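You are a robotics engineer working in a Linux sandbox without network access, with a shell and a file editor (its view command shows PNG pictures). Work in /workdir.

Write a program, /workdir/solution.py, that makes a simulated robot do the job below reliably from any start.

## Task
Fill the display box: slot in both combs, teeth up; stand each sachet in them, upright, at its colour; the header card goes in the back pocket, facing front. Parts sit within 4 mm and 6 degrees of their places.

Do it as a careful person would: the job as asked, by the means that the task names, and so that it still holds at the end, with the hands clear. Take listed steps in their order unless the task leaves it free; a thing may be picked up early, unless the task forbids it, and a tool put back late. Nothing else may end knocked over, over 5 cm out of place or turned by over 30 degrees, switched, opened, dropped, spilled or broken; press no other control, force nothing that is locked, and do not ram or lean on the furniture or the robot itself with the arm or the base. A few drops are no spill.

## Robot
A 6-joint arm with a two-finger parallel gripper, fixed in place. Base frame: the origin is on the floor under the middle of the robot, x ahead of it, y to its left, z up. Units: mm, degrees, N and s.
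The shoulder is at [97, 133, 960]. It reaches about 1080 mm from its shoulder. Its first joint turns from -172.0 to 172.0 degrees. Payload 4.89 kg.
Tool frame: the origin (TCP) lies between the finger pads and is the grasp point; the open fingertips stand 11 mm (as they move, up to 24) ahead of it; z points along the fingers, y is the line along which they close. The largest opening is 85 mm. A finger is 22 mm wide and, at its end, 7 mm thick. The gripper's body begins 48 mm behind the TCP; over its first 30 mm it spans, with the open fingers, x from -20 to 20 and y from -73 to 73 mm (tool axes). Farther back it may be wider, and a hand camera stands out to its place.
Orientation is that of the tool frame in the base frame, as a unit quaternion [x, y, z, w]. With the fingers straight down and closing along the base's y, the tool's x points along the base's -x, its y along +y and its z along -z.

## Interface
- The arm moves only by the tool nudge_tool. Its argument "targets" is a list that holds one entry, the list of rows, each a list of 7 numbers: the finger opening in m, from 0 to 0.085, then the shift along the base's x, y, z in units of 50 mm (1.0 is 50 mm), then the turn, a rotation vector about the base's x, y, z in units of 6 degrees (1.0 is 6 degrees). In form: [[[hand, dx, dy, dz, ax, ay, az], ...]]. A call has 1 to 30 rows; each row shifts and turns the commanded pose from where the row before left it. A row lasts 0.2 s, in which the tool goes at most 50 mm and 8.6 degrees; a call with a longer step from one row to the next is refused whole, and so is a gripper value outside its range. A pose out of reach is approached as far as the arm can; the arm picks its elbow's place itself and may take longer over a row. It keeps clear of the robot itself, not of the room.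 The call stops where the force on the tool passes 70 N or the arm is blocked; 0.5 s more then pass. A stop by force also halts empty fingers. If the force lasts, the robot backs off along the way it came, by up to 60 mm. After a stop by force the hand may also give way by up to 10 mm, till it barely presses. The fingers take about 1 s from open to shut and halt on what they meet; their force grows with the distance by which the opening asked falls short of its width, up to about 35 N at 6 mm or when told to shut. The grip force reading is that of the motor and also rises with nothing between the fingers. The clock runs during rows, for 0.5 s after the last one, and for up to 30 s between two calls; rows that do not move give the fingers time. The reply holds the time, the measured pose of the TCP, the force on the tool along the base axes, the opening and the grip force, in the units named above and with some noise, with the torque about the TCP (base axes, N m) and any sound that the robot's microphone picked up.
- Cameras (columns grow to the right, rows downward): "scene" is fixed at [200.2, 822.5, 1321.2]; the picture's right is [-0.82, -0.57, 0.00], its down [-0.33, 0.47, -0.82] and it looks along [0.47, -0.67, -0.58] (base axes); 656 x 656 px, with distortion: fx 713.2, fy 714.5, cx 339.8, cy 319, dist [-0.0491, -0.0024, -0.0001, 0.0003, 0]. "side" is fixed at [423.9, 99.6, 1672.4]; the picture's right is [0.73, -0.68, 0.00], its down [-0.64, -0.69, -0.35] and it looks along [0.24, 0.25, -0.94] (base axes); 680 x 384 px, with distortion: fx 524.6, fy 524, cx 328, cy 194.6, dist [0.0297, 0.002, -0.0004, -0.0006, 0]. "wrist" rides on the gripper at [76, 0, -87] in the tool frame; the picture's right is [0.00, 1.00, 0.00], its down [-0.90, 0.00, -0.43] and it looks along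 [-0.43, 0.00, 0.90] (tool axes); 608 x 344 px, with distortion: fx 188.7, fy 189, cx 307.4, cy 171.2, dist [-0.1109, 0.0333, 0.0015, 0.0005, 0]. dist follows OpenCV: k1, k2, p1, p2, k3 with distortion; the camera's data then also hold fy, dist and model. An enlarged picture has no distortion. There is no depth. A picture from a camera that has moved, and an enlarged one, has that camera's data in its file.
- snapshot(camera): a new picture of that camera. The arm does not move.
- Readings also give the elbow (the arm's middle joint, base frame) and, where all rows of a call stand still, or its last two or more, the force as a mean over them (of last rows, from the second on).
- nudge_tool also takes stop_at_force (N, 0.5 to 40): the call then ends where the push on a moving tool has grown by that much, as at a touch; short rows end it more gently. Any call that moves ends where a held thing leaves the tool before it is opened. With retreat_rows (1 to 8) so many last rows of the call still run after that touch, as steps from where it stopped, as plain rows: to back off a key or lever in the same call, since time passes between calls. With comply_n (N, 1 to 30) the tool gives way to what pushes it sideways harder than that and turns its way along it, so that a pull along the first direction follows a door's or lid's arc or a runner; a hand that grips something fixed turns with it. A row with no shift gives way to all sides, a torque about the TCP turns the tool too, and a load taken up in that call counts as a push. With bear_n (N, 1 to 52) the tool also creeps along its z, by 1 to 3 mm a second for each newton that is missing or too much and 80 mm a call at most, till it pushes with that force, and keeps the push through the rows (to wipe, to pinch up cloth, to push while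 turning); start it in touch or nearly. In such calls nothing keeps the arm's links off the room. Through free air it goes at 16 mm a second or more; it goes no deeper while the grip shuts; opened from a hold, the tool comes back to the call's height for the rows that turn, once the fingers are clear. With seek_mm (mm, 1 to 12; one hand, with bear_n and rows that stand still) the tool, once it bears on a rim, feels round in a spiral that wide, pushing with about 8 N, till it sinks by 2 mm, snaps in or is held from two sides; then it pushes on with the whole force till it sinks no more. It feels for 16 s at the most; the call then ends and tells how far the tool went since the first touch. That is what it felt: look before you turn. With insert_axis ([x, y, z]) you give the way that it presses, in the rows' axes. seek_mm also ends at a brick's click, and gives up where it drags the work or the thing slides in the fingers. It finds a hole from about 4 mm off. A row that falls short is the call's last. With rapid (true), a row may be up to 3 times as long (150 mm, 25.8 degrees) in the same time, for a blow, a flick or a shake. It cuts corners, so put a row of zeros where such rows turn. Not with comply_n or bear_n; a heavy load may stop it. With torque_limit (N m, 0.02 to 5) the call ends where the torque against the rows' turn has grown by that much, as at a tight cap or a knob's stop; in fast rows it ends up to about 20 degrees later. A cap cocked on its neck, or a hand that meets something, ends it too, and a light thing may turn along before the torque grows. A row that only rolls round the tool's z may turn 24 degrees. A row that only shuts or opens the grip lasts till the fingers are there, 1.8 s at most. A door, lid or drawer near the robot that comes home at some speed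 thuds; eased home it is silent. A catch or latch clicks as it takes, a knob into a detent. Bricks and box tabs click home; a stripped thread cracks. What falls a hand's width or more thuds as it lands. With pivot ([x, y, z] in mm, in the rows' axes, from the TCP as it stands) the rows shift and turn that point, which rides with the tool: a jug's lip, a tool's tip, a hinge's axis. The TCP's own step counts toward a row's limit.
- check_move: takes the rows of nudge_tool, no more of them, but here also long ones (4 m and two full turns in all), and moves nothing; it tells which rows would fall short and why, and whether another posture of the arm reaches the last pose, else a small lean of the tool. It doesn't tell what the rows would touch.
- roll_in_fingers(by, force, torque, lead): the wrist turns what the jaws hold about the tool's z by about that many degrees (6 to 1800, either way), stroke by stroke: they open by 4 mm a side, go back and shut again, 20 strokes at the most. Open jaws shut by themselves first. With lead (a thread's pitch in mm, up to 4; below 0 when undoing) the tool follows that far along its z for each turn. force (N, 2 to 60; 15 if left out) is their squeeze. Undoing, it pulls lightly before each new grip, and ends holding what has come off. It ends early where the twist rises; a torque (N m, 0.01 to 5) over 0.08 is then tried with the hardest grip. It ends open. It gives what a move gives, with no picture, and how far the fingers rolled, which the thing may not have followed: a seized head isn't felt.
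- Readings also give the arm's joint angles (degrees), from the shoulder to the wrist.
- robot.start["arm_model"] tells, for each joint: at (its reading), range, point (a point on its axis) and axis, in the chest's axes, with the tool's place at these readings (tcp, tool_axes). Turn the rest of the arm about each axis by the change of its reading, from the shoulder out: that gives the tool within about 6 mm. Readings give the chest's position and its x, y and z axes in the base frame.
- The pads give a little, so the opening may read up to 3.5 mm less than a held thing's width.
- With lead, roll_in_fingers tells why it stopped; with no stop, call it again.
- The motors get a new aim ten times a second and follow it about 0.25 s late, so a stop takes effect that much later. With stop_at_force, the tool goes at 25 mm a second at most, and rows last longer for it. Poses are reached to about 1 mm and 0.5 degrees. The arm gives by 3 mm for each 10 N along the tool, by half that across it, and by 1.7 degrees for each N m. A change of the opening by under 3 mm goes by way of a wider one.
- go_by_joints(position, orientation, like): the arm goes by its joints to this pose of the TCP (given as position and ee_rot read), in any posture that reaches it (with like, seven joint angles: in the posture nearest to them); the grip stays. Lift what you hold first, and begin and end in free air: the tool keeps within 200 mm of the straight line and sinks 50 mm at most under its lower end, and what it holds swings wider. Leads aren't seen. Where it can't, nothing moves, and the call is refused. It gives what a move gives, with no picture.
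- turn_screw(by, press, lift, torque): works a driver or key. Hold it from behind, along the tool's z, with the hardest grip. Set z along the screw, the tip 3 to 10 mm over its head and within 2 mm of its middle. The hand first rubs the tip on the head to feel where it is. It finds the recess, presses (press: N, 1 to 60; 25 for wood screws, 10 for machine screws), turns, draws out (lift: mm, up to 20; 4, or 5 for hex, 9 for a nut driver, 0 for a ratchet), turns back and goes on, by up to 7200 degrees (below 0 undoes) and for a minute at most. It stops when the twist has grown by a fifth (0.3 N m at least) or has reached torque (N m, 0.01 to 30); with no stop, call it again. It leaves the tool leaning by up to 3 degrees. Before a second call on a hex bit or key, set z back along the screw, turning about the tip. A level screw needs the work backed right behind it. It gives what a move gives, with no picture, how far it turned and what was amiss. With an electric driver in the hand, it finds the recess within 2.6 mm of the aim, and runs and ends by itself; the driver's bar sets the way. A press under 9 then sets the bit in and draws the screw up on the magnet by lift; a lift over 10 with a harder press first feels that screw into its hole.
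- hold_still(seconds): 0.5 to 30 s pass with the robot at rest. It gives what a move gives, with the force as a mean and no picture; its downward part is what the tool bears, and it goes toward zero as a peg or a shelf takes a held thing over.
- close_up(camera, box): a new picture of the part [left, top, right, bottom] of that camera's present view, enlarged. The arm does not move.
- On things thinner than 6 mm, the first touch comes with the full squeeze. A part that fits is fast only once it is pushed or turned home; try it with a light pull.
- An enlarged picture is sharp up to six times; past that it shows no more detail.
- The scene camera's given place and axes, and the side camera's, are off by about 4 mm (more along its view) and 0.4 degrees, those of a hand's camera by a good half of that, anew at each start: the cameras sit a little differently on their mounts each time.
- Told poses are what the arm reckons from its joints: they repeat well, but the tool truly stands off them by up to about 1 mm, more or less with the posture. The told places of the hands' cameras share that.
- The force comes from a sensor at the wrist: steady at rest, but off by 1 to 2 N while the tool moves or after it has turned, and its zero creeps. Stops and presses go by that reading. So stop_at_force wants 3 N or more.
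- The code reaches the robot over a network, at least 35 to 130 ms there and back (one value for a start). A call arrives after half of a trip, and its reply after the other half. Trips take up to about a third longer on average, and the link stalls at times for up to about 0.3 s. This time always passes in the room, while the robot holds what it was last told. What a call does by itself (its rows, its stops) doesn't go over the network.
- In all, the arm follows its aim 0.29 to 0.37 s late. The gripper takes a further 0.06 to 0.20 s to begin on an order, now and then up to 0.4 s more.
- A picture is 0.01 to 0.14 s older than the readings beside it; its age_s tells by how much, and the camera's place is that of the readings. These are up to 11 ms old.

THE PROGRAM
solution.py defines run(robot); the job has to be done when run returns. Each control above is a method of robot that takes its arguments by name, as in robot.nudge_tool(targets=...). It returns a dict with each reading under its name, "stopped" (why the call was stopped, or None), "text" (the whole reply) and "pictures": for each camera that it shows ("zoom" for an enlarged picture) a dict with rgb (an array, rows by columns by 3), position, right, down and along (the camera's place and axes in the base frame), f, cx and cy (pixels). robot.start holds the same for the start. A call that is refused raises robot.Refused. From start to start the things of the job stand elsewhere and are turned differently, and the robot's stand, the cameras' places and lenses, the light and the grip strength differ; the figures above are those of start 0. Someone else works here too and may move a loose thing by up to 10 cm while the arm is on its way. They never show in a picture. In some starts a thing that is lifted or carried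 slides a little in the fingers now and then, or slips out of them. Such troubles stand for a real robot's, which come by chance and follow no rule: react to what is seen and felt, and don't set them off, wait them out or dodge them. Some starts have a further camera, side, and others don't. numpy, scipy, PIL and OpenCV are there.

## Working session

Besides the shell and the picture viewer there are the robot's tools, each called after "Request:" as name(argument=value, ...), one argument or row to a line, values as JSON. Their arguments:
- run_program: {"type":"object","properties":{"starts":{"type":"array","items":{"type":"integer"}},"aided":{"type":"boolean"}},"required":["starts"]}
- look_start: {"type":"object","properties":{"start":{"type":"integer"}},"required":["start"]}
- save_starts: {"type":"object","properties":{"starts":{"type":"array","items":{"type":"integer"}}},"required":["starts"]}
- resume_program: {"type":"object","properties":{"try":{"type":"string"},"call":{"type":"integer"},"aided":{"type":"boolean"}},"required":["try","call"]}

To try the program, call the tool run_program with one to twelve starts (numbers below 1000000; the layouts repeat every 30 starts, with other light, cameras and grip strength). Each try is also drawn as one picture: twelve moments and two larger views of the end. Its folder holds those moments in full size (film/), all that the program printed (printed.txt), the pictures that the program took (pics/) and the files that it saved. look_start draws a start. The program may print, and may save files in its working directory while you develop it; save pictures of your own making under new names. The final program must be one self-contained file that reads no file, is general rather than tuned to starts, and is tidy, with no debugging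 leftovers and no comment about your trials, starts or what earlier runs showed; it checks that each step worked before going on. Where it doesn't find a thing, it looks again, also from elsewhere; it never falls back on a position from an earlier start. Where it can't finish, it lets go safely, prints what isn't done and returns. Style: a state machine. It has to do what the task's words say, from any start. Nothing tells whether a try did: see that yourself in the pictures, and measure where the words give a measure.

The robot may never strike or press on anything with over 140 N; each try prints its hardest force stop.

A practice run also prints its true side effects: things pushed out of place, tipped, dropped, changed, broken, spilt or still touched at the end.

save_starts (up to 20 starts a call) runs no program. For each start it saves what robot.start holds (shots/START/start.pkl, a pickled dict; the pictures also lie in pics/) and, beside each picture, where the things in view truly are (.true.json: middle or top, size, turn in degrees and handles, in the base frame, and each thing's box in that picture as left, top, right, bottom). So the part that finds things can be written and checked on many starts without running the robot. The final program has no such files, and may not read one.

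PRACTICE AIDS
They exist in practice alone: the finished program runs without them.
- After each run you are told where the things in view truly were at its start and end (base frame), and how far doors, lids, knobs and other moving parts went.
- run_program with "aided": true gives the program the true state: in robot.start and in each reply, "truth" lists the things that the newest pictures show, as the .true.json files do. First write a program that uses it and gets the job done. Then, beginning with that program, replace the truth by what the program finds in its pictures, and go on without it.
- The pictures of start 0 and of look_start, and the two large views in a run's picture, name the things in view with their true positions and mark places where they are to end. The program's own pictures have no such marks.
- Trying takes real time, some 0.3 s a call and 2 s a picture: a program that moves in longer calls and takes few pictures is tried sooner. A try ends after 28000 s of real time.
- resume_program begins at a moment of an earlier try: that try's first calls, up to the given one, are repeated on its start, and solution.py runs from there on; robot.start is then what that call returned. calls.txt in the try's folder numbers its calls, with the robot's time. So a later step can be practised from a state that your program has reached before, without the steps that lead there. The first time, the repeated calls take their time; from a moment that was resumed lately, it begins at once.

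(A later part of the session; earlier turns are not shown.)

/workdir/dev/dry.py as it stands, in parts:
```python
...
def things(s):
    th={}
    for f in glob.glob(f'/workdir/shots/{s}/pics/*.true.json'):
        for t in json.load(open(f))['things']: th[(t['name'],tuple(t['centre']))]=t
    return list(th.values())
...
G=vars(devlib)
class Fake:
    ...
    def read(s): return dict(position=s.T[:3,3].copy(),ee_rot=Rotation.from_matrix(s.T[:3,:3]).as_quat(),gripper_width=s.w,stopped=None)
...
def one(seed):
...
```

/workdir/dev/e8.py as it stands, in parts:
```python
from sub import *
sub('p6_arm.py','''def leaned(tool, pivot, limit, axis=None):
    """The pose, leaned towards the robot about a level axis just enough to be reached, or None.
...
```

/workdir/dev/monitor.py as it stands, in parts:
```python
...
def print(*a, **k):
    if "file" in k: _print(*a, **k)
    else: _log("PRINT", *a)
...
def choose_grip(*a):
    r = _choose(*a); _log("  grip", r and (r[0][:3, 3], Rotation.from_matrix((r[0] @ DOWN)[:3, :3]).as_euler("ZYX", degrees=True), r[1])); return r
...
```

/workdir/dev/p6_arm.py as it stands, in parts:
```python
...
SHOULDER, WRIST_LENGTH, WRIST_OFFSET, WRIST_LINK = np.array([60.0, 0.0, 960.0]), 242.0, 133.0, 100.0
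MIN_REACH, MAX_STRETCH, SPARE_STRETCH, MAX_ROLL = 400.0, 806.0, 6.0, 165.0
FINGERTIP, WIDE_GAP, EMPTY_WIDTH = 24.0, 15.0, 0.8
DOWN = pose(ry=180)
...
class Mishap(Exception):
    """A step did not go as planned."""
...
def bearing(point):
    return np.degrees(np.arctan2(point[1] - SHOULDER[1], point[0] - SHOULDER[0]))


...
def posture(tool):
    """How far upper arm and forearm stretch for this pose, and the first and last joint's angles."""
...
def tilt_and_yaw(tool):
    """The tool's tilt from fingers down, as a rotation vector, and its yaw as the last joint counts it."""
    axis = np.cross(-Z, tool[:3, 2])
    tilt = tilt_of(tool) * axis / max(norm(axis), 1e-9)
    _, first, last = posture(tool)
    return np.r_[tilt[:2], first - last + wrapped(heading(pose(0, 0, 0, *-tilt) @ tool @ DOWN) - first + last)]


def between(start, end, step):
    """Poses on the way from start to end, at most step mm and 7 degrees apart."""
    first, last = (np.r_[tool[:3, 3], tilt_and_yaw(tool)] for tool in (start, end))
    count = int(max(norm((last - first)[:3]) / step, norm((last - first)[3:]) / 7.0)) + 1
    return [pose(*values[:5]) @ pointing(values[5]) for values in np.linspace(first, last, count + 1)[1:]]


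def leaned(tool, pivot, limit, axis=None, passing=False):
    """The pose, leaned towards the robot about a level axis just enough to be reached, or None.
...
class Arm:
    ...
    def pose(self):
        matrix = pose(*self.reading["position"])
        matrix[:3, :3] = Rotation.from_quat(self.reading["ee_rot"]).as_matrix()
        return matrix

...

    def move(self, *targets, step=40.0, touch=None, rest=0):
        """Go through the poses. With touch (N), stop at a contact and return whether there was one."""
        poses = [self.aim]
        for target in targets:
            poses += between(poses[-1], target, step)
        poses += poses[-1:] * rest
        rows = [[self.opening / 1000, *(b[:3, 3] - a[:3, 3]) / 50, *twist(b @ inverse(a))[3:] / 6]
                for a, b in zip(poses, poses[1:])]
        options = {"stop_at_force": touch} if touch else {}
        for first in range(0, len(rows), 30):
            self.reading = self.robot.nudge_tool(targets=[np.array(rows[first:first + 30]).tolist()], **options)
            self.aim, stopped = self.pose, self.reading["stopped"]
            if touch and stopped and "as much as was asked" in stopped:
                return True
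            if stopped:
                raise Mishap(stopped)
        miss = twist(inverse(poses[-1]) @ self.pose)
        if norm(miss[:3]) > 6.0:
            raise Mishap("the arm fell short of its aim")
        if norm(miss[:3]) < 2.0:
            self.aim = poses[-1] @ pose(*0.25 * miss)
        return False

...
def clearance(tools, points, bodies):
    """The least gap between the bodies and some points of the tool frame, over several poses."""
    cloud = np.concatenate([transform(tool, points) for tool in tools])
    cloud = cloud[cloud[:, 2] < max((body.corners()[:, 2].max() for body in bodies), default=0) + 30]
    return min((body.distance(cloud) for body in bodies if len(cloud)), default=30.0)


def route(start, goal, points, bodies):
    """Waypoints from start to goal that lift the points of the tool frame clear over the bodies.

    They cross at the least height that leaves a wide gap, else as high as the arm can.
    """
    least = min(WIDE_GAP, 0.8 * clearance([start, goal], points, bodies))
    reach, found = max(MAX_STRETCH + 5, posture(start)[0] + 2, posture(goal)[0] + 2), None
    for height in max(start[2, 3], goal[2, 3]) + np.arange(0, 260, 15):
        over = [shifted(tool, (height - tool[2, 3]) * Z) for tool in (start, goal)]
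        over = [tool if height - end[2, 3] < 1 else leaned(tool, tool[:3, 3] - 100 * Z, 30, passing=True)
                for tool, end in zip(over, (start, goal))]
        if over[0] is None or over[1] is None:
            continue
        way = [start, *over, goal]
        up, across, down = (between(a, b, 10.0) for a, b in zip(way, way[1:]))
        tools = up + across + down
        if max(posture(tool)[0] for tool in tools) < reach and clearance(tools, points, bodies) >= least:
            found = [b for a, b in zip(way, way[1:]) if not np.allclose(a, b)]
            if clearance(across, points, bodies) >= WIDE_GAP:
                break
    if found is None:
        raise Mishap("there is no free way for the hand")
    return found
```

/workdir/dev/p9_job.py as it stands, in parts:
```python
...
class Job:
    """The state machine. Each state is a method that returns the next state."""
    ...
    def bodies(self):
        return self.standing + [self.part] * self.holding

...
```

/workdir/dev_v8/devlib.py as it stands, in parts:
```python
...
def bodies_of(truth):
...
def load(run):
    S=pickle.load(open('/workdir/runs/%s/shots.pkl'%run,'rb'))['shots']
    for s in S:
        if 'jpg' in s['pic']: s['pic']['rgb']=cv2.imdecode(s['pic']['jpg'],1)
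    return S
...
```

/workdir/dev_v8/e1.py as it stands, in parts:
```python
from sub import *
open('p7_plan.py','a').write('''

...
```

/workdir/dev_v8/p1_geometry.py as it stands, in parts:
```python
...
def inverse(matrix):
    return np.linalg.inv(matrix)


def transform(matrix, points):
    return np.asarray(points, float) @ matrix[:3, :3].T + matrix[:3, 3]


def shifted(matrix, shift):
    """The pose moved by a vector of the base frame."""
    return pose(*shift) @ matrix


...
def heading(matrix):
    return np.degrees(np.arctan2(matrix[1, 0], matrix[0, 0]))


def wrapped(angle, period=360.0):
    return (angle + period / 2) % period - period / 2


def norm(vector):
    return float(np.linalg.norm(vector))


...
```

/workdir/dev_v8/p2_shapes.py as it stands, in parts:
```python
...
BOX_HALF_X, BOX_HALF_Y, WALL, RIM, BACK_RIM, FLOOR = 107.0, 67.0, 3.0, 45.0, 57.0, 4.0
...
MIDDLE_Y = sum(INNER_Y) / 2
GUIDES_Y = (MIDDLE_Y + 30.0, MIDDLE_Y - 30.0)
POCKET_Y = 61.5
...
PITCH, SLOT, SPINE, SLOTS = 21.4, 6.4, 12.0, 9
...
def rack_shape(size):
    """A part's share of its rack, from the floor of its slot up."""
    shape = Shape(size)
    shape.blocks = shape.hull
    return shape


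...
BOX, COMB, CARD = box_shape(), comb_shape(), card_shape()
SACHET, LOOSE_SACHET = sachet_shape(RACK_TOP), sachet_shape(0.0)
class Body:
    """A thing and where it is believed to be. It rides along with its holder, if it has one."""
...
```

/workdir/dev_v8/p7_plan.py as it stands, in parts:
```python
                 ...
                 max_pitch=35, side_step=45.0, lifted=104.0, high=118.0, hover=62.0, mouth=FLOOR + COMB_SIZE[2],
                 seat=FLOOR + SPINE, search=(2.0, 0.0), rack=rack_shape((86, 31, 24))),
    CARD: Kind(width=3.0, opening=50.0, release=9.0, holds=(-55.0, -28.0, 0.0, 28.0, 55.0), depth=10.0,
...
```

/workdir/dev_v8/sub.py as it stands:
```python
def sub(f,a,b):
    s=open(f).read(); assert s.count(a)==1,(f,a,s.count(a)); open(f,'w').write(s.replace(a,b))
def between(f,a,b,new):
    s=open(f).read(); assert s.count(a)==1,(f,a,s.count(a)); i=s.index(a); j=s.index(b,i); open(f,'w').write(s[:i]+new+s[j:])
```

Request:
run_program(
  starts=[198,193,152,153,154,155,156,157,158,159,160,161],
  aided=true,
)

```text
start 198: the program ran to its end; ended at 467 s after 270 calls; force stops 0; side effects: none; picture: runs/033_start198/film.png
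truly, at the start (base frame, mm): display box middle [799.0, 488.0, 748.0], turned -45.0 degrees; card comb middle [697.0, 371.0, 745.0], turned -34.0 degrees; card comb middle [717.0, 401.0, 745.0], turned -34.0 degrees; mint sachet middle [851.0, 300.0, 764.0], turned 52.0 degrees; mint sachet middle [541.0, 647.0, 764.0], turned 36.0 degrees; mint sachet middle [924.0, 243.0, 764.0], turned 52.0 degrees; chamomile sachet middle [578.0, 597.0, 764.0], turned 36.0 degrees; chamomile sachet middle [900.0, 262.0, 764.0], turned 52.0 degrees; chamomile sachet middle [523.0, 672.0, 764.0], turned 36.0 degrees; hibiscus sachet middle [875.0, 281.0, 764.0], turned 52.0 degrees; hibiscus sachet middle [559.0, 622.0, 764.0], turned 36.0 degrees; hibiscus sachet middle [596.0, 571.0, 764.0], turned 36.0 degrees; header card middle [687.0, 681.0, 791.0], turned -50.0 degrees
truly, at the end (base frame, mm): display box middle [793.0, 491.0, 748.0], turned -45.0 degrees; card comb middle [812.0, 510.0, 745.0], turned -45.0 degrees; card comb middle [769.0, 467.0, 745.0], turned -45.0 degrees; mint sachet middle [759.0, 519.0, 776.0], turned 45.0 degrees; mint sachet middle [729.0, 549.0, 776.0], turned 45.0 degrees; mint sachet middle [744.0, 534.0, 776.0], turned 45.0 degrees; chamomile sachet middle [790.0, 489.0, 776.0], turned 45.0 degrees; chamomile sachet middle [805.0, 473.0, 776.0], turned 45.0 degrees; chamomile sachet middle [775.0, 504.0, 776.0], turned 45.0 degrees; hibiscus sachet middle [851.0, 428.0, 776.0], turned 45.0 degrees; hibiscus sachet middle [835.0, 443.0, 776.0], turned 45.0 degrees; hibiscus sachet middle [820.0, 458.0, 776.0], turned 45.0 degrees; header card middle [836.0, 533.0, 791.0], turned -45.0 degrees; comb rack middle [708.0, 387.0, 728.0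], turned 56.0 degrees; sachet rack middle [888.0, 271.0, 734.0], turned -38.0 degrees; crimping iron plug middle [1099.0, 457.0, 764.0], turned -135.0 degrees
truly, parts that move: crimping iron jaw turns from 16 (shut) to 0 (open) degrees: 16 at the start, 16 to 16 on the way, 16 at the end

start 193: the program ran to its end; ended at 458 s after 272 calls; force stops 0; side effects: none; picture: runs/033_start193/film.png
truly, at the start (base frame, mm): display box middle [919.0, 387.0, 748.0], turned -37.0 degrees; card comb middle [723.0, 321.0, 745.0], turned -58.0 degrees; card comb middle [754.0, 341.0, 745.0], turned -58.0 degrees; mint sachet middle [871.0, 198.0, 764.0], turned 50.0 degrees; mint sachet middle [616.0, 547.0, 764.0], turned 58.0 degrees; mint sachet middle [942.0, 138.0, 764.0], turned 50.0 degrees; chamomile sachet middle [669.0, 514.0, 764.0], turned 58.0 degrees; chamomile sachet middle [918.0, 158.0, 764.0], turned 50.0 degrees; chamomile sachet middle [590.0, 564.0, 764.0], turned 58.0 degrees; hibiscus sachet middle [894.0, 178.0, 764.0], turned 50.0 degrees; hibiscus sachet middle [642.0, 531.0, 764.0], turned 58.0 degrees; hibiscus sachet middle [695.0, 498.0, 764.0], turned 58.0 degrees; header card middle [722.0, 619.0, 791.0], turned -43.0 degrees
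truly, at the end (base frame, mm): display box middle [916.0, 390.0, 748.0], turned -37.0 degrees; card comb middle [896.0, 363.0, 745.0], turned -37.0 degrees; card comb middle [932.0, 411.0, 745.0], turned -37.0 degrees; mint sachet middle [879.0, 414.0, 776.0], turned 53.0 degrees; mint sachet middle [845.0, 439.0, 776.0], turned 53.0 degrees; mint sachet middle [862.0, 426.0, 776.0], turned 53.0 degrees; chamomile sachet middle [913.0, 388.0, 776.0], turned 53.0 degrees; chamomile sachet middle [930.0, 374.0, 776.0], turned 53.0 degrees; chamomile sachet middle [895.0, 400.0, 776.0], turned 53.0 degrees; hibiscus sachet middle [981.0, 334.0, 776.0], turned 53.0 degrees; hibiscus sachet middle [963.0, 347.0, 776.0], turned 53.0 degrees; hibiscus sachet middle [947.0, 361.0, 776.0], turned 53.0 degrees; header card middle [951.0, 438.0, 791.0], turned -37.0 degrees; sachet rack middle [912.0, 164.0, 734.0], turned -40.0 degrees; comb rack middle [738.0, 331.0, 728.0], turned 33.0 degrees; crimping iron plug middle [1170.0, 386.0, 764.0], turned -135.0 degrees
truly, parts that move: crimping iron jaw turns from 16 (shut) to 0 (open) degrees: 16 at the start, 16 to 16 on the way, 16 at the end

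start 152: the program ran to its end; ended at 448 s after 276 calls; force stops 0; side effects: none; picture: runs/033_start152/film.png
truly, at the start (base frame, mm): display box middle [766.0, 433.0, 748.0], turned -43.0 degrees; card comb middle [685.0, 291.0, 745.0], turned -45.0 degrees; card comb middle [711.0, 317.0, 745.0], turned -45.0 degrees; mint sachet middle [844.0, 306.0, 764.0], turned 56.0 degrees; mint sachet middle [557.0, 576.0, 764.0], turned 35.0 degrees; mint sachet middle [921.0, 254.0, 764.0], turned 56.0 degrees; chamomile sachet middle [592.0, 526.0, 764.0], turned 35.0 degrees; chamomile sachet middle [895.0, 271.0, 764.0], turned 56.0 degrees; chamomile sachet middle [539.0, 602.0, 764.0], turned 35.0 degrees; hibiscus sachet middle [870.0, 289.0, 764.0], turned 56.0 degrees; hibiscus sachet middle [575.0, 551.0, 764.0], turned 35.0 degrees; hibiscus sachet middle [610.0, 500.0, 764.0], turned 35.0 degrees; header card middle [642.0, 629.0, 791.0], turned -45.0 degrees; sachet rack middle [575.0, 551.0, 734.0], turned -55.0 degrees; card rack middle [641.0, 628.0, 733.0], turned 45.0 degrees
truly, at the end (base frame, mm): display box middle [761.0, 437.0, 748.0], turned -43.0 degrees; card comb middle [779.0, 457.0, 745.0], turned -43.0 degrees; card comb middle [738.0, 412.0, 745.0], turned -42.0 degrees; mint sachet middle [711.0, 479.0, 776.0], turned 47.0 degrees; mint sachet middle [694.0, 493.0, 776.0], turned 47.0 degrees; mint sachet middle [726.0, 465.0, 776.0], turned 47.0 degrees; chamomile sachet middle [742.0, 450.0, 776.0], turned 47.0 degrees; chamomile sachet middle [774.0, 421.0, 776.0], turned 47.0 degrees; chamomile sachet middle [758.0, 435.0, 776.0], turned 47.0 degrees; hibiscus sachet middle [821.0, 377.0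, 776.0], turned 47.0 degrees; hibiscus sachet middle [806.0, 391.0, 776.0], turned 47.0 degrees; hibiscus sachet middle [789.0, 406.0, 776.0], turned 47.0 degrees; header card middle [802.0, 482.0, 791.0], turned -43.0 degrees; sachet rack middle [883.0, 280.0, 734.0], turned -34.0 degrees; comb rack middle [698.0, 304.0, 728.0], turned 45.0 degrees; crimping iron plug middle [1064.0, 421.0, 764.0], turned -135.0 degrees

start 153: the program ran to its end; ended at 438 s after 270 calls; force stops 0; side effects: none; picture: runs/033_start153/film.png
truly, at the start (base frame, mm): display box middle [682.0, 446.0, 748.0], turned -39.0 degrees; card comb middle [633.0, 287.0, 745.0], turned -44.0 degrees; card comb middle [659.0, 313.0, 745.0], turned -44.0 degrees; mint sachet middle [769.0, 332.0, 764.0], turned 46.0 degrees; mint sachet middle [454.0, 586.0, 764.0], turned 39.0 degrees; mint sachet middle [835.0, 267.0, 764.0], turned 46.0 degrees; chamomile sachet middle [493.0, 537.0, 764.0], turned 39.0 degrees; chamomile sachet middle [813.0, 288.0, 764.0], turned 46.0 degrees; chamomile sachet middle [435.0, 610.0, 764.0], turned 39.0 degrees; hibiscus sachet middle [791.0, 310.0, 764.0], turned 46.0 degrees; hibiscus sachet middle [474.0, 561.0, 764.0], turned 39.0 degrees; hibiscus sachet middle [513.0, 513.0, 764.0], turned 39.0 degrees; header card middle [565.0, 655.0, 791.0], turned -43.0 degrees; comb rack middle [646.0, 300.0, 728.0], turned 46.0 degrees; sachet rack middle [802.0, 299.0, 734.0], turned -44.0 degrees
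truly, at the end (base frame, mm): display box middle [678.0, 449.0, 748.0], turned -39.0 degrees; card comb middle [657.0, 422.0, 745.0], turned -39.0 degrees; card comb middle [695.0, 469.0, 745.0], turned -39.0 degrees; mint sachet middle [643.0, 473.0, 776.0], turned 51.0 degrees; mint sachet middle [625.0, 486.0, 776.0], turned 51.0 degrees; mint sachet middle [609.0, 500.0, 776.0], turned 51.0 degrees; chamomile sachet middle [659.0, 460.0, 776.0], turned 51.0 degrees; chamomile sachet middle [677.0, 445.0, 776.0], turned 51.0 degrees; chamomile sachet middle [693.0, 433.0, 776.0], turned 51.0 degrees; hibiscus sachet middle [726.0, 405.0, 776.0], turned 51.0 degrees; hibiscus sachet middle [745.0, 391.0, 776.0], turned 51.0 degrees; hibiscus sachet middle [709.0, 419.0, 776.0], turned 51.0 degrees; header card middle [717.0, 498.0, 791.0], turned -39.0 degrees; sachet rack middle [803.0, 299.0, 734.0], turned -44.0 degrees; comb rack middle [647.0, 301.0, 728.0], turned 46.0 degrees; crimping iron plug middle [993.0, 421.0, 764.0], turned -135.0 degrees
truly, parts that move: crimping iron jaw turns from 16 (shut) to 0 (open) degrees: 16 at the start, 16 to 16 on the way, 16 at the end

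start 154: the program ran to its end; ended at 477 s after 272 calls; force stops 0; side effects: none; picture: runs/033_start154/film.png
truly, at the start (base frame, mm): display box middle [824.0, 370.0, 748.0], turned -44.0 degrees; card comb middle [705.0, 274.0, 745.0], turned -43.0 degrees; card comb middle [729.0, 300.0, 745.0], turned -43.0 degrees; mint sachet middle [898.0, 223.0, 764.0], turned 56.0 degrees; mint sachet middle [557.0, 454.0, 764.0], turned 56.0 degrees; mint sachet middle [976.0, 172.0, 764.0], turned 56.0 degrees; chamomile sachet middle [608.0, 420.0, 764.0], turned 56.0 degrees; chamomile sachet middle [950.0, 189.0, 764.0], turned 56.0 degrees; chamomile sachet middle [531.0, 472.0, 764.0], turned 56.0 degrees; hibiscus sachet middle [924.0, 206.0, 764.0], turned 56.0 degrees; hibiscus sachet middle [583.0, 437.0, 764.0], turned 56.0 degrees; hibiscus sachet middle [634.0, 402.0, 764.0], turned 56.0 degrees; header card middle [653.0, 539.0, 791.0], turned -22.0 degrees
truly, at the end (base frame, mm): display box middle [819.0, 374.0, 748.0], turned -44.0 degrees; card comb middle [837.0, 392.0, 745.0], turned -44.0 degrees; card comb middle [795.0, 349.0, 745.0], turned -44.0 degrees; mint sachet middle [754.0, 431.0, 776.0], turned 46.0 degrees; mint sachet middle [770.0, 416.0, 776.0], turned 46.0 degrees; mint sachet middle [785.0, 400.0, 776.0], turned 46.0 degrees; chamomile sachet middle [801.0, 386.0, 776.0], turned 46.0 degrees; chamomile sachet middle [832.0, 356.0, 776.0], turned 46.0 degrees; chamomile sachet middle [816.0, 371.0, 776.0], turned 46.0 degrees; hibiscus sachet middle [878.0, 311.0, 776.0], turned 46.0 degrees; hibiscus sachet middle [864.0, 326.0, 776.0], turned 46.0 degrees; hibiscus sachet middle [847.0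, 341.0, 776.0], turned 46.0 degrees; header card middle [862.0, 420.0, 791.0], turned -44.0 degrees; sachet rack middle [940.0, 195.0, 734.0], turned -34.0 degrees; comb rack middle [716.0, 286.0, 728.0], turned 47.0 degrees; crimping iron plug middle [1135.0, 350.0, 764.0], turned -135.0 degrees

start 155: the program ran to its end; ended at 578 s after 327 calls; force stops 0; side effects: none; picture: runs/033_start155/film.png
truly, at the start (base frame, mm): display box middle [870.0, 417.0, 748.0], turned -45.0 degrees; card comb middle [749.0, 333.0, 745.0], turned -40.0 degrees; card comb middle [772.0, 361.0, 745.0], turned -40.0 degrees; mint sachet middle [910.0, 238.0, 764.0], turned 33.0 degrees; mint sachet middle [612.0, 539.0, 764.0], turned 20.0 degrees; mint sachet middle [960.0, 159.0, 764.0], turned 33.0 degrees; chamomile sachet middle [634.0, 481.0, 764.0], turned 20.0 degrees; chamomile sachet middle [944.0, 185.0, 764.0], turned 33.0 degrees; chamomile sachet middle [601.0, 568.0, 764.0], turned 20.0 degrees; hibiscus sachet middle [927.0, 212.0, 764.0], turned 33.0 degrees; hibiscus sachet middle [623.0, 510.0, 764.0], turned 20.0 degrees; hibiscus sachet middle [645.0, 452.0, 764.0], turned 20.0 degrees; header card middle [712.0, 595.0, 791.0], turned -34.0 degrees; sachet rack middle [623.0, 510.0, 734.0], turned -70.0 degrees; comb rack middle [760.0, 347.0, 728.0], turned 50.0 degrees; card rack middle [711.0, 594.0, 733.0], turned 56.0 degrees
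truly, at the end (base frame, mm): display box middle [865.0, 419.0, 748.0], turned -45.0 degrees; card comb middle [884.0, 438.0, 745.0], turned -45.0 degrees; card comb middle [841.0, 395.0, 745.0], turned -45.0 degrees; mint sachet middle [832.0, 448.0, 776.0], turned 45.0 degrees; mint sachet middle [815.0, 461.0, 776.0], turned 45.0 degrees; mint sachet middle [802.0, 479.0, 776.0], turned 45.0 degrees; chamomile sachet middle [847.0, 431.0, 776.0], turned 45.0 degrees; chamomile sachet middle [862.0, 417.0, 776.0], turned 45.0 degrees; chamomile sachet middle [877.0, 402.0, 776.0], turned 45.0 degrees; hibiscus sachet middle [923.0, 357.0, 776.0], turned 45.0 degrees; hibiscus sachet middle [908.0, 371.0, 776.0], turned 45.0 degrees; hibiscus sachet middle [892.0, 387.0, 776.0], turned 45.0 degrees; header card middle [907.0, 462.0, 791.0], turned -45.0 degrees; comb rack middle [760.0, 347.0, 728.0], turned 50.0 degrees; sachet rack middle [936.0, 198.0, 734.0], turned -57.0 degrees; crimping iron plug middle [1170.0, 385.0, 764.0], turned -135.0 degrees
truly, parts that move: crimping iron jaw turns from 16 (shut) to 0 (open) degrees: 16 at the start, 16 to 16 on the way, 16 at the end

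start 156: the program ran to its end; ended at 442 s after 274 calls; force stops 0; side effects: none; picture: runs/033_start156/film.png
truly, at the start (base frame, mm): display box middle [799.0, 418.0, 748.0], turned -45.0 degrees; card comb middle [722.0, 297.0, 745.0], turned -41.0 degrees; card comb middle [746.0, 324.0, 745.0], turned -41.0 degrees; mint sachet middle [870.0, 247.0, 764.0], turned 40.0 degrees; mint sachet middle [531.0, 489.0, 764.0], turned 50.0 degrees; mint sachet middle [929.0, 176.0, 764.0], turned 40.0 degrees; chamomile sachet middle [578.0, 449.0, 764.0], turned 50.0 degrees; chamomile sachet middle [910.0, 200.0, 764.0], turned 40.0 degrees; chamomile sachet middle [507.0, 509.0, 764.0], turned 50.0 degrees; hibiscus sachet middle [890.0, 223.0, 764.0], turned 40.0 degrees; hibiscus sachet middle [554.0, 469.0, 764.0], turned 50.0 degrees; hibiscus sachet middle [602.0, 429.0, 764.0], turned 50.0 degrees; header card middle [652.0, 557.0, 791.0], turned -36.0 degrees; sachet rack middle [554.0, 469.0, 734.0], turned -40.0 degrees
truly, at the end (base frame, mm): display box middle [796.0, 422.0, 748.0], turned -45.0 degrees; card comb middle [772.0, 397.0, 745.0], turned -45.0 degrees; card comb middle [814.0, 440.0, 745.0], turned -45.0 degrees; mint sachet middle [762.0, 449.0, 776.0], turned 46.0 degrees; mint sachet middle [732.0, 480.0, 776.0], turned 45.0 degrees; mint sachet middle [747.0, 465.0, 776.0], turned 45.0 degrees; chamomile sachet middle [792.0, 419.0, 776.0], turned 45.0 degrees; chamomile sachet middle [808.0, 404.0, 776.0], turned 46.0 degrees; chamomile sachet middle [777.0, 435.0, 776.0], turned 46.0 degrees; hibiscus sachet middle [853.0, 359.0, 776.0], turned 45.0 degrees; hibiscus sachet middle [839.0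, 373.0, 776.0], turned 45.0 degrees; hibiscus sachet middle [823.0, 389.0, 776.0], turned 45.0 degrees; header card middle [839.0, 466.0, 791.0], turned -45.0 degrees; comb rack middle [734.0, 311.0, 728.0], turned 49.0 degrees; sachet rack middle [900.0, 211.0, 734.0], turned -50.0 degrees; crimping iron plug middle [1099.0, 386.0, 764.0], turned -135.0 degrees

start 157: the program ran to its end; ended at 467 s after 272 calls; force stops 0; side effects: none; picture: runs/033_start157/film.png
truly, at the start (base frame, mm): display box middle [725.0, 357.0, 748.0], turned -47.0 degrees; card comb middle [605.0, 261.0, 745.0], turned -50.0 degrees; card comb middle [633.0, 284.0, 745.0], turned -50.0 degrees; mint sachet middle [762.0, 155.0, 764.0], turned 60.0 degrees; mint sachet middle [474.0, 478.0, 764.0], turned 48.0 degrees; mint sachet middle [842.0, 108.0, 764.0], turned 60.0 degrees; chamomile sachet middle [519.0, 436.0, 764.0], turned 48.0 degrees; chamomile sachet middle [815.0, 124.0, 764.0], turned 60.0 degrees; chamomile sachet middle [451.0, 499.0, 764.0], turned 48.0 degrees; hibiscus sachet middle [789.0, 139.0, 764.0], turned 60.0 degrees; hibiscus sachet middle [497.0, 457.0, 764.0], turned 48.0 degrees; hibiscus sachet middle [542.0, 415.0, 764.0], turned 48.0 degrees; header card middle [581.0, 504.0, 791.0], turned -45.0 degrees; sachet rack middle [497.0, 457.0, 734.0], turned -42.0 degrees
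truly, at the end (base frame, mm): display box middle [721.0, 362.0, 748.0], turned -46.0 degrees; card comb middle [740.0, 380.0, 745.0], turned -46.0 degrees; card comb middle [696.0, 339.0, 745.0], turned -46.0 degrees; mint sachet middle [660.0, 421.0, 776.0], turned 44.0 degrees; mint sachet middle [687.0, 391.0, 776.0], turned 44.0 degrees; mint sachet middle [673.0, 406.0, 776.0], turned 44.0 degrees; chamomile sachet middle [732.0, 345.0, 776.0], turned 44.0 degrees; chamomile sachet middle [702.0, 375.0, 776.0], turned 44.0 degrees; chamomile sachet middle [718.0, 360.0, 776.0], turned 44.0 degrees; hibiscus sachet middle [762.0, 313.0, 776.0], turned 44.0 degrees; hibiscus sachet middle [778.0, 296.0, 776.0], turned 44.0 degrees; hibiscus sachet middle [748.0, 329.0, 776.0], turned 44.0 degrees; header card middle [765.0, 406.0, 791.0], turned -46.0 degrees; comb rack middle [619.0, 272.0, 728.0], turned 40.0 degrees; sachet rack middle [804.0, 130.0, 734.0], turned -30.0 degrees; crimping iron plug middle [1029.0, 315.0, 764.0], turned -135.0 degrees

start 158: the program ran to its end; ended at 465 s after 293 calls; force stops 0; side effects: none; picture: runs/033_start158/film.png
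truly, at the start (base frame, mm): display box middle [758.0, 377.0, 748.0], turned -26.0 degrees; card comb middle [628.0, 252.0, 745.0], turned -38.0 degrees; card comb middle [650.0, 280.0, 745.0], turned -38.0 degrees; mint sachet middle [836.0, 229.0, 764.0], turned 51.0 degrees; mint sachet middle [523.0, 494.0, 764.0], turned 44.0 degrees; mint sachet middle [908.0, 170.0, 764.0], turned 51.0 degrees; chamomile sachet middle [566.0, 450.0, 764.0], turned 44.0 degrees; chamomile sachet middle [884.0, 189.0, 764.0], turned 51.0 degrees; chamomile sachet middle [502.0, 517.0, 764.0], turned 44.0 degrees; hibiscus sachet middle [860.0, 209.0, 764.0], turned 51.0 degrees; hibiscus sachet middle [545.0, 472.0, 764.0], turned 44.0 degrees; hibiscus sachet middle [588.0, 427.0, 764.0], turned 44.0 degrees; header card middle [592.0, 592.0, 791.0], turned -42.0 degrees; comb rack middle [639.0, 266.0, 728.0], turned 52.0 degrees
truly, at the end (base frame, mm): display box middle [752.0, 380.0, 748.0], turned -26.0 degrees; card comb middle [764.0, 403.0, 745.0], turned -26.0 degrees; card comb middle [738.0, 349.0, 745.0], turned -25.0 degrees; mint sachet middle [712.0, 396.0, 776.0], turned 64.0 degrees; mint sachet middle [673.0, 414.0, 776.0], turned 65.0 degrees; mint sachet middle [692.0, 405.0, 776.0], turned 64.0 degrees; chamomile sachet middle [751.0, 376.0, 776.0], turned 64.0 degrees; chamomile sachet middle [731.0, 386.0, 776.0], turned 65.0 degrees; chamomile sachet middle [770.0, 368.0, 776.0], turned 64.0 degrees; hibiscus sachet middle [827.0, 339.0, 776.0], turned 64.0 degrees; hibiscus sachet middle [808.0, 349.0, 776.0], turned 64.0 degrees; hibiscus sachet middle [789.0, 358.0, 776.0], turned 64.0 degrees; header card middle [778.0, 434.0, 791.0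], turned -26.0 degrees; sachet rack middle [872.0, 199.0, 734.0], turned -39.0 degrees; comb rack middle [640.0, 267.0, 728.0], turned 52.0 degrees; crimping iron plug middle [1064.0, 350.0, 764.0], turned -135.0 degrees

start 159: the program ran to its end; ended at 454 s after 270 calls; force stops 0; side effects: none; picture: runs/033_start159/film.png
truly, at the start (base frame, mm): display box middle [763.0, 319.0, 748.0], turned -46.0 degrees; card comb middle [625.0, 188.0, 745.0], turned -54.0 degrees; card comb middle [654.0, 209.0, 745.0], turned -54.0 degrees; mint sachet middle [799.0, 149.0, 764.0], turned 43.0 degrees; mint sachet middle [496.0, 411.0, 764.0], turned 53.0 degrees; mint sachet middle [862.0, 81.0, 764.0], turned 43.0 degrees; chamomile sachet middle [546.0, 374.0, 764.0], turned 53.0 degrees; chamomile sachet middle [841.0, 104.0, 764.0], turned 43.0 degrees; chamomile sachet middle [471.0, 429.0, 764.0], turned 53.0 degrees; hibiscus sachet middle [820.0, 127.0, 764.0], turned 43.0 degrees; hibiscus sachet middle [521.0, 392.0, 764.0], turned 53.0 degrees; hibiscus sachet middle [570.0, 355.0, 764.0], turned 53.0 degrees; header card middle [639.0, 487.0, 791.0], turned -31.0 degrees; comb rack middle [639.0, 199.0, 728.0], turned 36.0 degrees; sachet rack middle [830.0, 115.0, 734.0], turned -47.0 degrees; sachet rack middle [521.0, 392.0, 734.0], turned -37.0 degrees
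truly, at the end (base frame, mm): display box middle [760.0, 324.0, 748.0], turned -45.0 degrees; card comb middle [778.0, 342.0, 745.0], turned -45.0 degrees; card comb middle [736.0, 300.0, 745.0], turned -45.0 degrees; mint sachet middle [726.0, 352.0, 776.0], turned 45.0 degrees; mint sachet middle [711.0, 367.0, 776.0], turned 45.0 degrees; mint sachet middle [696.0, 382.0, 776.0], turned 45.0 degrees; chamomile sachet middle [772.0, 306.0, 776.0], turned 45.0 degrees; chamomile sachet middle [741.0, 337.0, 776.0], turned 45.0 degrees; chamomile sachet middle [756.0, 321.0, 776.0], turned 45.0 degrees; hibiscus sachet middle [817.0, 261.0, 776.0], turned 45.0 degrees; hibiscus sachet middle [802.0, 276.0, 776.0], turned 45.0 degrees; hibiscus sachet middle [787.0, 291.0, 776.0], turned 45.0 degrees; header card middle [803.0, 367.0, 791.0], turned -45.0 degrees; sachet rack middle [830.0, 115.0, 734.0], turned -47.0 degrees; comb rack middle [639.0, 198.0, 728.0], turned 36.0 degrees; crimping iron plug middle [1064.0, 280.0, 764.0], turned -135.0 degrees

start 160: the program ran to its end; ended at 458 s after 276 calls; force stops 0; side effects: none; picture: runs/033_start160/film.png
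truly, at the start (base frame, mm): display box middle [694.0, 459.0, 748.0], turned -46.0 degrees; card comb middle [589.0, 328.0, 745.0], turned -42.0 degrees; card comb middle [613.0, 355.0, 745.0], turned -42.0 degrees; mint sachet middle [719.0, 257.0, 764.0], turned 61.0 degrees; mint sachet middle [416.0, 524.0, 764.0], turned 64.0 degrees; mint sachet middle [801.0, 212.0, 764.0], turned 61.0 degrees; chamomile sachet middle [472.0, 497.0, 764.0], turned 64.0 degrees; chamomile sachet middle [774.0, 227.0, 764.0], turned 61.0 degrees; chamomile sachet middle [388.0, 537.0, 764.0], turned 64.0 degrees; hibiscus sachet middle [746.0, 242.0, 764.0], turned 61.0 degrees; hibiscus sachet middle [444.0, 511.0, 764.0], turned 64.0 degrees; hibiscus sachet middle [500.0, 484.0, 764.0], turned 64.0 degrees; header card middle [559.0, 633.0, 791.0], turned -34.0 degrees; comb rack middle [601.0, 342.0, 728.0], turned 48.0 degrees; sachet rack middle [444.0, 511.0, 734.0], turned -26.0 degrees
truly, at the end (base frame, mm): display box middle [691.0, 463.0, 748.0], turned -45.0 degrees; card comb middle [710.0, 482.0, 745.0], turned -45.0 degrees; card comb middle [667.0, 439.0, 745.0], turned -45.0 degrees; mint sachet middle [628.0, 522.0, 776.0], turned 45.0 degrees; mint sachet middle [643.0, 507.0, 776.0], turned 45.0 degrees; mint sachet middle [658.0, 492.0, 776.0], turned 45.0 degrees; chamomile sachet middle [703.0, 446.0, 776.0], turned 45.0 degrees; chamomile sachet middle [688.0, 461.0, 776.0], turned 45.0 degrees; chamomile sachet middle [674.0, 476.0, 776.0], turned 45.0 degrees; hibiscus sachet middle [748.0, 400.0, 776.0], turned 45.0 degrees; hibiscus sachet middle [733.0, 415.0, 776.0], turned 45.0 degrees; hibiscus sachet middle [718.0, 430.0, 776.0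], turned 45.0 degrees; header card middle [734.0, 506.0, 791.0], turned -46.0 degrees; comb rack middle [601.0, 342.0, 728.0], turned 48.0 degrees; sachet rack middle [762.0, 233.0, 734.0], turned -29.0 degrees; crimping iron plug middle [993.0, 421.0, 764.0], turned -135.0 degrees

start 161: the program ran to its end; ended at 467 s after 270 calls; force stops 0; side effects: none; picture: runs/033_start161/film.png
truly, at the start (base frame, mm): display box middle [789.0, 505.0, 748.0], turned -43.0 degrees; card comb middle [684.0, 357.0, 745.0], turned -39.0 degrees; card comb middle [707.0, 386.0, 745.0], turned -39.0 degrees; mint sachet middle [820.0, 284.0, 764.0], turned 35.0 degrees; mint sachet middle [540.0, 610.0, 764.0], turned 42.0 degrees; mint sachet middle [874.0, 208.0, 764.0], turned 35.0 degrees; chamomile sachet middle [582.0, 564.0, 764.0], turned 42.0 degrees; chamomile sachet middle [856.0, 234.0, 764.0], turned 35.0 degrees; chamomile sachet middle [519.0, 633.0, 764.0], turned 42.0 degrees; hibiscus sachet middle [838.0, 259.0, 764.0], turned 35.0 degrees; hibiscus sachet middle [561.0, 587.0, 764.0], turned 42.0 degrees; hibiscus sachet middle [602.0, 541.0, 764.0], turned 42.0 degrees; header card middle [649.0, 693.0, 791.0], turned -39.0 degrees; sachet rack middle [561.0, 587.0, 734.0], turned -48.0 degrees
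truly, at the end (base frame, mm): display box middle [783.0, 507.0, 748.0], turned -43.0 degrees; card comb middle [801.0, 526.0, 745.0], turned -43.0 degrees; card comb middle [760.0, 482.0, 745.0], turned -43.0 degrees; mint sachet middle [733.0, 549.0, 776.0], turned 47.0 degrees; mint sachet middle [749.0, 534.0, 776.0], turned 47.0 degrees; mint sachet middle [717.0, 564.0, 776.0], turned 47.0 degrees; chamomile sachet middle [781.0, 506.0, 776.0], turned 47.0 degrees; chamomile sachet middle [764.0, 519.0, 776.0], turned 47.0 degrees; chamomile sachet middle [797.0, 490.0, 776.0], turned 47.0 degrees; hibiscus sachet middle [843.0, 446.0, 776.0], turned 47.0 degrees; hibiscus sachet middle [827.0, 460.0, 776.0], turned 47.0 degrees; hibiscus sachet middle [812.0, 476.0, 776.0], turned 47.0 degrees; header card middle [823.0, 551.0, 791.0], turned -43.0 degrees; comb rack middle [695.0, 371.0, 728.0], turned 51.0 degrees; sachet rack middle [847.0, 247.0, 734.0], turned -54.0 degrees; crimping iron cord middle [879.0, 681.0, 729.0]
```

```bash
cd /workdir/dev; cat > rep3.py <<'EOF'
import sys,glob
for f in sorted(glob.glob('/workdir/runs/%s_start*/log.txt'%sys.argv[1])):
    L=open(f).read().split('\n')
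    print(f.split('/')[3][9:],[l for l in L if l.startswith('TRUE')][-1][:110] if any(l.startswith('TRUE') for l in L) else '','|',' ; '.join(l[6:75] for l in L if l.startswith('PRINT') and 'is filled' not in l)[:600], 'TRACEBACK' if any('Traceback' in l for l in L) else '')
EOF
python3 rep3.py 033; cat /tmp/dry.txt
```

```text
152 TRUE ok [2. 1.] [] |  
153 TRUE ok [3.2 3. ] [] |  
154 TRUE ok [1.9 1. ] [] |  
155 TRUE ok [2.3 2. ] [] | the header card caught on the way in ; the header card caught on the way in ; the header card slid in the fingers 
156 TRUE ok [1.3 1. ] [] |  
157 TRUE ok [1.7 5. ] [] |  
158 TRUE ok [1.7 1. ] [] | lift: the comb is not between the fingers 
159 TRUE ok [1.3 1. ] [] |  
160 TRUE ok [1.6 1.4] [] |  
161 TRUE ok [2.2 2. ] [] |  
193 TRUE ok [2.4 3. ] [] |  
198 TRUE ok [1.6 2. ] [] |  
41 930 1 [806. 583.  98.  18.] {'approach: no grip on the card comb reaches its place': 6, 'approach: no grip on the header card reaches its place': 6, 'Not done: back comb, green sachet in slot 1, green sachet in slot 2, green sachet in slot 3, yellow sachet in slot 4, yellow sachet in slot 5, yellow sachet in slot 6, red sachet in slot 7, red sachet in slot 8, red sachet in slot 9, header card': 1}
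55 845 10 [811. 501. 107.  12.] {'carry: there is no free way for the hand': 6, 'Not done: header card': 1}
73 926 15 [812. 545. 164.   6.] {'approach: no grip on the header card reaches its place': 6, 'Not done: header card': 1}
78 940 13 [806. 582. 110.  18.] {'approach: no grip on the card comb reaches its place': 6, 'approach: no grip on the header card reaches its place': 6, 'Not done: back comb, green sachet in slot 1, green sachet in slot 2, green sachet in slot 3, yellow sachet in slot 4, yellow sachet in slot 5, yellow sachet in slot 6, red sachet in slot 7, red sachet in slot 8, red sachet in slot 9, header card': 1}
95 946 11 [809. 494. 108.  18.] {'approach: no grip on the card comb reaches its place': 6, 'approach: no grip on the header card reaches its place': 6, 'Not done: back comb, green sachet in slot 1, green sachet in slot 2, green sachet in slot 3, yellow sachet in slot 4, yellow sachet in slot 5, yellow sachet in slot 6, red sachet in slot 7, red sachet in slot 8, red sachet in slot 9, header card': 1}
103 920 13 [806. 421. 110.  18.] {'approach: no grip on the card comb reaches its place': 6, 'approach: no grip on the header card reaches its place': 6, 'Not done: back comb, green sachet in slot 1, green sachet in slot 2, green sachet in slot 3, yellow sachet in slot 4, yellow sachet in slot 5, yellow sachet in slot 6, red sachet in slot 7, red sachet in slot 8, red sachet in slot 9, header card': 1}
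105 922 11 [806. 469. 108.  18.] {'approach: no grip on the card comb reaches its place': 6, 'approach: no grip on the header card reaches its place': 6, 'Not done: back comb, green sachet in slot 1, green sachet in slot 2, green sachet in slot 3, yellow sachet in slot 4, yellow sachet in slot 5, yellow sachet in slot 6, red sachet in slot 7, red sachet in slot 8, red sachet in slot 9, header card': 1}
108 894 -4 [814. 443.  93.  11.] {'approach: no grip on the header card reaches its place': 6, 'Not done: header card': 1}
109 854 18 [806. 590. 115.   9.] {'approach: the camera cannot get to its place': 6, 'Not done: green sachet in slot 3': 1}
112 892 25 [808. 440. 163.   4.] {'approach: no grip on the mint sachet reaches its place': 6, 'approach: no grip on the chamomile sachet reaches its place': 7, 'Not done: green sachet in slot 3, yellow sachet in slot 6': 1}
```

```bash
cd /workdir/dev; python3 - <<'EOF'
from dry import *
R=[]
for s in range(30):
    T=things(s); B=bodies_of(T); box=[b for b in B if b.shape is BOX][0]
    F=pose(*SHOULDER[:2],0,rz=-45); loc=lambda p:transform(inverse(F),p)[:2]
    sa=np.array([loc(b.pose[:3,3]) for b in B if b.shape is SACHET]); card=[b for b in B if b.shape is CARD][0]; comb=np.mean([loc(b.pose[:3,3]) for b in B if b.shape is COMB],axis=0)
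    R.append([s,*loc(box.pose[:3,3]),wrapped(heading(box.pose)+45,180),*loc(card.pose[:3,3]),*comb,sa[:,0].max(),np.linalg.norm(sa,axis=1).max(),np.linalg.norm(sa,axis=1).min()])
R=np.array(R); print(R[np.argsort(R[:,2])].round().astype(int))
EOF
cat /tmp/dry.txt | cut -c1-150 | tail -n +11
```

```text
[[  17  177  718    0  -69  771  170  587  426  814  637]
 [  29  172  722   -1  -49  762  250  586  412  860  625]
 [   0  214  723    1  -22  784  212  598  487  807  651]
 [   7  218  723   -2   12  725  203  588  477  789  632]
 [   9  272  723   -1   66  754  269  550  510  806  594]
 [  27  180  723    2  -86  768  123  568  429  870  654]
 [  26  231  754    8   14  812  306  623  477  869  678]
 [   3  124  755    6 -106  820  202  626  359  820  684]
 [   8  227  760   19  -42  795  221  598  479  865  677]
 [  14  185  761    2  -87  776  176  614  429  761  633]
 [  23  310  765   -3   43  790  250  636  544  905  655]
 [  12  291  770   -3   16  815  275  641  528  866  658]
 [  10  124  773   -1  -95  800  140  623  374  771  630]
 [  25  168  788    1  -37  875  247  659  416  873  694]
 [  19  175  798    5  -40  876  109  650  418  883  744]
 [   4  279  802    1   38  800  262  668  526  932  667]
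 [   2  193  805    2  -33  856  236  666  429  898  743]
 [  20  328  806   -1   56  837  325  678  564  904  690]
 [  24  225  808    0    0  871  216  689  470  810  730]
 [  28  165  808    2  -71  873  167  682  419  932  750]
 [  21  295  810   -2   94  870  238  675  535  892  750]
 [   6  228  817    0   25  813  257  696  491  887  677]
 [   1  274  820   -2   39  783  275  649  533  859  676]
 [  15  276  820    7   45  868  297  663  538  877  708]
 [  22  261  827    0   46  829  263  681  520  959  686]
 [  16  185  835   13  -28  829  183  696  433  883  732]
 [   5  278  868    0   40  882  250  741  524  914  739]
 [  18  177  868    0  -38  925  185  731  441  898  783]
 [  11  158  873    2  -74  907  187  712  429  840  766]
 [  13  334  881    7   30  906  246  713  526  893  773]]
124 887 38 [806. 555. 138.   1.] {'approach: no grip on the mint sachet reaches its place': 6, 'Not done: green sachet in slot 3': 1}
```

```bash
cd /workdir/dev; pkill -f dry.py; tail -n +12 /tmp/dry.txt | cut -c1-170; cat > t60.py <<'EOF'
from devlib import *
F=pose(*SHOULDER[:2],720,rz=-45)
for name,shape,local,src in (('card',CARD,pose(0,POCKET_Y,FLOOR),pose(0,800,4)),('comb',COMB,pose(0,GUIDES_Y[0],FLOOR),pose(200,680,4)),('sachet9',SACHET,pose(4*PITCH,MIDDLE_Y,16,rz=90),pose(-80,700,4,rz=90))):
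  print(name)
  for yaw in (-3,0,8,18):
    row=[]
    for lat in (120,180,260,340):
        lo,hi=800,1000
        while hi-lo>2:
            m=(lo+hi)/2; p=choose_grip(Body(name,shape,F@src),F@pose(lat,m,rz=yaw)@local,[])
            lo,hi=(m,hi) if p else (lo,m)
        row.append(round(lo))
    print('  yaw',yaw,'max depth at lateral 120,180,260,340:',row)
EOF
python3 t60.py
```

```text
126 910 0 [806. 426.  96.  18.] {'approach: no grip on the card comb reaches its place': 6, 'approach: no grip on the header card reaches its place': 6, 'Not done: back c
Still running in the background as job /tmp/bash_jobs.1000/cd873ca43768 (pid 14397).
```

```bash
cat /tmp/bash_jobs.1000/cd873ca43768/stdout | tail -15; ps aux | grep python | head
```

```text
card
  yaw -3 max depth at lateral 120,180,260,340: [886, 883, 878, 869]
  yaw 0 max depth at lateral 120,180,260,340: [891, 891, 889, 880]
  yaw 8 max depth at lateral 120,180,260,340: [916, 919, 917, 909]
  yaw 18 max depth at lateral 120,180,260,340: [952, 955, 953, 945]
comb
  yaw -3 max depth at lateral 120,180,260,340: [889, 886, 881, 875]
  yaw 0 max depth at lateral 120,180,260,340: [894, 894, 894, 886]
  yaw 8 max depth at lateral 120,180,260,340: [919, 923, 923, 916]
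  yaw 18 max depth at lateral 120,180,260,340: [958, 961, 959, 952]
sachet9
  yaw -3 max depth at lateral 120,180,260,340: [998, 998, 998, 966]
  yaw 0 max depth at lateral 120,180,260,340: [998, 998, 995, 958]
  yaw 8 max depth at lateral 120,180,260,340: [998, 998, 975, 936]
  yaw 18 max depth at lateral 120,180,260,340: [997, 978, 947, 905]
agent    14567  0.0  0.0   4320  2660 ?        S    19:09   0:00 grep python
```

```bash
cd /workdir/dev; cat > t61.py <<'EOF'
from dry import *
import dry
_route=G['route']
def route(start,goal,points,bodies):
    try: return _route(start,goal,points,bodies)
    except Mishap:
        if not SEEN:
            SEEN.append(1); pickle.dump((start,goal,points,[(b.name,b.pose) for b in bodies]),open('/tmp/route.pkl','wb'))
            builtins.print('start',start[:3,3],np.round(posture(start)),tilt_and_yaw(start),'goal',goal[:3,3],np.round(posture(goal)),tilt_and_yaw(goal),clearance([start],points,bodies),clearance([goal],points,bodies))
            for height in max(start[2, 3], goal[2, 3]) + np.arange(0, 160, 15):
                over = [shifted(tool, (height - tool[2, 3]) * Z) for tool in (start, goal)]
                over = [tool if height - end[2, 3] < 1 else leaned(tool, tool[:3, 3] - 100 * Z, 30,passing=True) for tool, end in zip(over, (start, goal))]
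                if over[0] is None or over[1] is None: builtins.print(height,[o is None for o in over]); continue
                way = [start, *over, goal]; W=[between(a, b, 10.0) for a, b in zip(way, way[1:])]
                builtins.print(round(height),[round(max(posture(t)[0] for t in T)) for T in W],[round(clearance(T,points,bodies)) for T in W])
        raise
SEEN=[]; G['route']=route
_ap=Job.approach
def approach(self):
    try: return _ap(self)
    except Mishap as e:
        if self.part not in SEEN:
            SEEN.append(self.part); p=self.part.pose; builtins.print(e,p[:3,3],'r %.0f off-radial %.0f'%(norm((p[:3,3]-SHOULDER)[:2]),wrapped(heading(p)-bearing(p[:3,3]),180)))
        raise
Job.approach=approach
for s in sys.argv[1:]: SEEN.clear(); builtins.print(one(int(s))[:4])
EOF
python3 t61.py 55 109 112 124
```

```text
start [595.33 768.17 906.46] [805.  37.  86.] [ 31.42  24.79 -49.39] goal [709.97 628.59 975.  ] [ 804.   45. -100.] [-23.59 -32.3  143.08] 21.758615606966817 30.0
975 [806, 815, 804] [26, 33, 30]
990 [804, 815, 805] [25, 30, 30]
1005 [805, 816, 804] [26, 30, 30]
1020 [804, 817, 805] [26, 30, 30]
1035 [806, 818, 804] [26, 30, 30]
1050 [805, 818, 804] [26, 30, 30]
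1065 [805, 819, 804] [26, 30, 30]
1080 [805, 819, 804] [26, 30, 30]
1095 [805, 820, 804] [26, 30, 30]
1110 [805, 821, 804] [26, 30, 30]
1125 [805, 823, 804] [26, 30, 30]
(55, 845, 10, array([811., 501., 107.,  12.]))
the camera cannot get to its place [950.28 312.88 724.  ] r 944 off-radial 7
(109, 854, 18, array([806., 590., 115.,   9.]))
no grip on the mint sachet reaches its place [1085.58   39.79  724.  ] r 1026 off-radial 57
no grip on the chamomile sachet reaches its place [1058.72   55.87  724.  ] r 1000 off-radial 56
(112, 892, 25, array([808., 440., 163.,   4.]))
no grip on the mint sachet reaches its place [998.87 364.2  724.  ] r 1007 off-radial 55
(124, 887, 38, array([806., 555., 138.,   1.]))
```

```bash
cd /workdir/dev; cat > e9.py <<'EOF'
from sub import *
s=open('p6_arm.py').read(); s=s[:s.index('def route(')]+'''def route(start, goal, points, bodies):
    """Waypoints from start to goal that lift the points of the tool frame clear over the bodies.

    They cross at the least height that leaves a wide gap, else as high as the arm can.
    """
    def passed(tool):
        return leaned(tool, tool[:3, 3] - 100 * Z, 30, passing=True)

    def gap(way):
        return clearance([tool for a, b in zip(way, way[1:]) for tool in between(a, b, 10.0)], points, bodies)

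    least, found = min(WIDE_GAP, 0.8 * clearance([start, goal], points, bodies)), None
    for height in max(start[2, 3], goal[2, 3]) + np.arange(0, 260, 15):
        over = [tool if height - tool[2, 3] < 1 else passed(shifted(tool, (height - tool[2, 3]) * Z)) for tool in (start, goal)]
        if any(tool is None for tool in over):
            continue
        across = [over[0], *map(passed, between(*over, STRIDE)[:-1]), over[1]]
        if all(tool is not None for tool in across) and gap([start, *across, goal]) >= least:
            found = [start, *across, goal]
            if gap(across) >= WIDE_GAP:
                break
    if found is None:
        raise Mishap("there is no free way for the hand")
    return [b for a, b in zip(found, found[1:]) if not np.allclose(a, b)]
'''
open('p6_arm.py','w').write(s)
sub('p6_arm.py','FINGERTIP, WIDE_GAP, EMPTY_WIDTH = 24.0, 15.0, 0.8','FINGERTIP, WIDE_GAP, EMPTY_WIDTH, STRIDE = 24.0, 15.0, 0.8, 40.0')
sub('p6_arm.py','step=40.0, touch=None','step=STRIDE, touch=None')
sub('p7_plan.py','search=(2.0, 0.0), rack=rack_shape((86, 31, 24))),','search=(2.0, 0.0), rack=rack_shape((86, 31, 24)), max_lean=4.0),')
EOF
python3 e9.py; cat >> t61.py <<'EOF'
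EOF
sed -i 's/^_ap=Job.approach/_lf=Job.look_from\ndef lf(self,tool,pivot,shown):\n    try: return _lf(self,tool,pivot,shown)\n    except Mishap:\n        g=leaned(tool,pivot,45,passing=True); builtins.print("look",np.round(posture(tool)),tilt_of(tool),np.round(posture(g)),tilt_of(g)); raise\nJob.look_from=lf\n_ap=Job.approach/' t61.py; python3 t61.py 55 109 112 124 | uniq; python3 -c "
import pickle; st=pickle.load(open('/workdir/shots/5/start.pkl','rb')); print([j['range'] for j in st['arm_model']['joints']] if 'joints' in st['arm_model'] else st['arm_model'])"
```

```text
(55, 844, 10, array([806., 501., 107.,  12.]))
look [778.  13. 167.] 14.999999999999996 [778.  13. 167.] 14.999999999999996
the camera cannot get to its place [950.28 312.88 724.  ] r 944 off-radial 7
look [778.  13. 167.] 14.999999999999996 [778.  13. 167.] 14.999999999999996
(109, 854, 18, array([806., 590., 115.,   9.]))
no grip on the mint sachet reaches its place [1085.58   39.79  724.  ] r 1026 off-radial 57
(112, 892, 25, array([808., 440., 163.,   1.]))
(124, 887, 38, array([811., 555., 138.,   3.]))
{'at': [15.3, -15.06, 0.0, 123.61, 108.51, 89.99, 15.31], 'range': [[-170.0, 170.0], [-95.0, 112.0], [0.0, 0.0], [2.0, 164.0], [-66.0, 273.0], [-170.0, 170.0], [-175.0, 175.0]], 'point': [[60.0, 0.0, 0.0], [23.6, 133.1, 0.0], [23.6, 133.1, 0.0], [-48.4, -22.4, 410.4], [310.1, 75.7, 285.7], [276.6, 198.2, 285.7], [373.0, 224.6, 185.7]], 'axis': [[0.0, 0.0, 1.0], [-0.2639, 0.9645, 0.0], [0.0, 0.0, 0.0], [-0.2639, 0.9645, 0.0], [0.2639, -0.9645, 0.0], [-0.9645, -0.2639, 0.0005], [-0.0005, 0.0, -1.0]], 'slides': [False, False, False, False, False, False, False], 'tcp': [372.9, 224.6, 43.6], 'tool_axes': [[-1.0, 0.0001, 0.0005], [0.0001, 1.0, 0.0], [-0.0005, 0.0, -1.0]]}
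```

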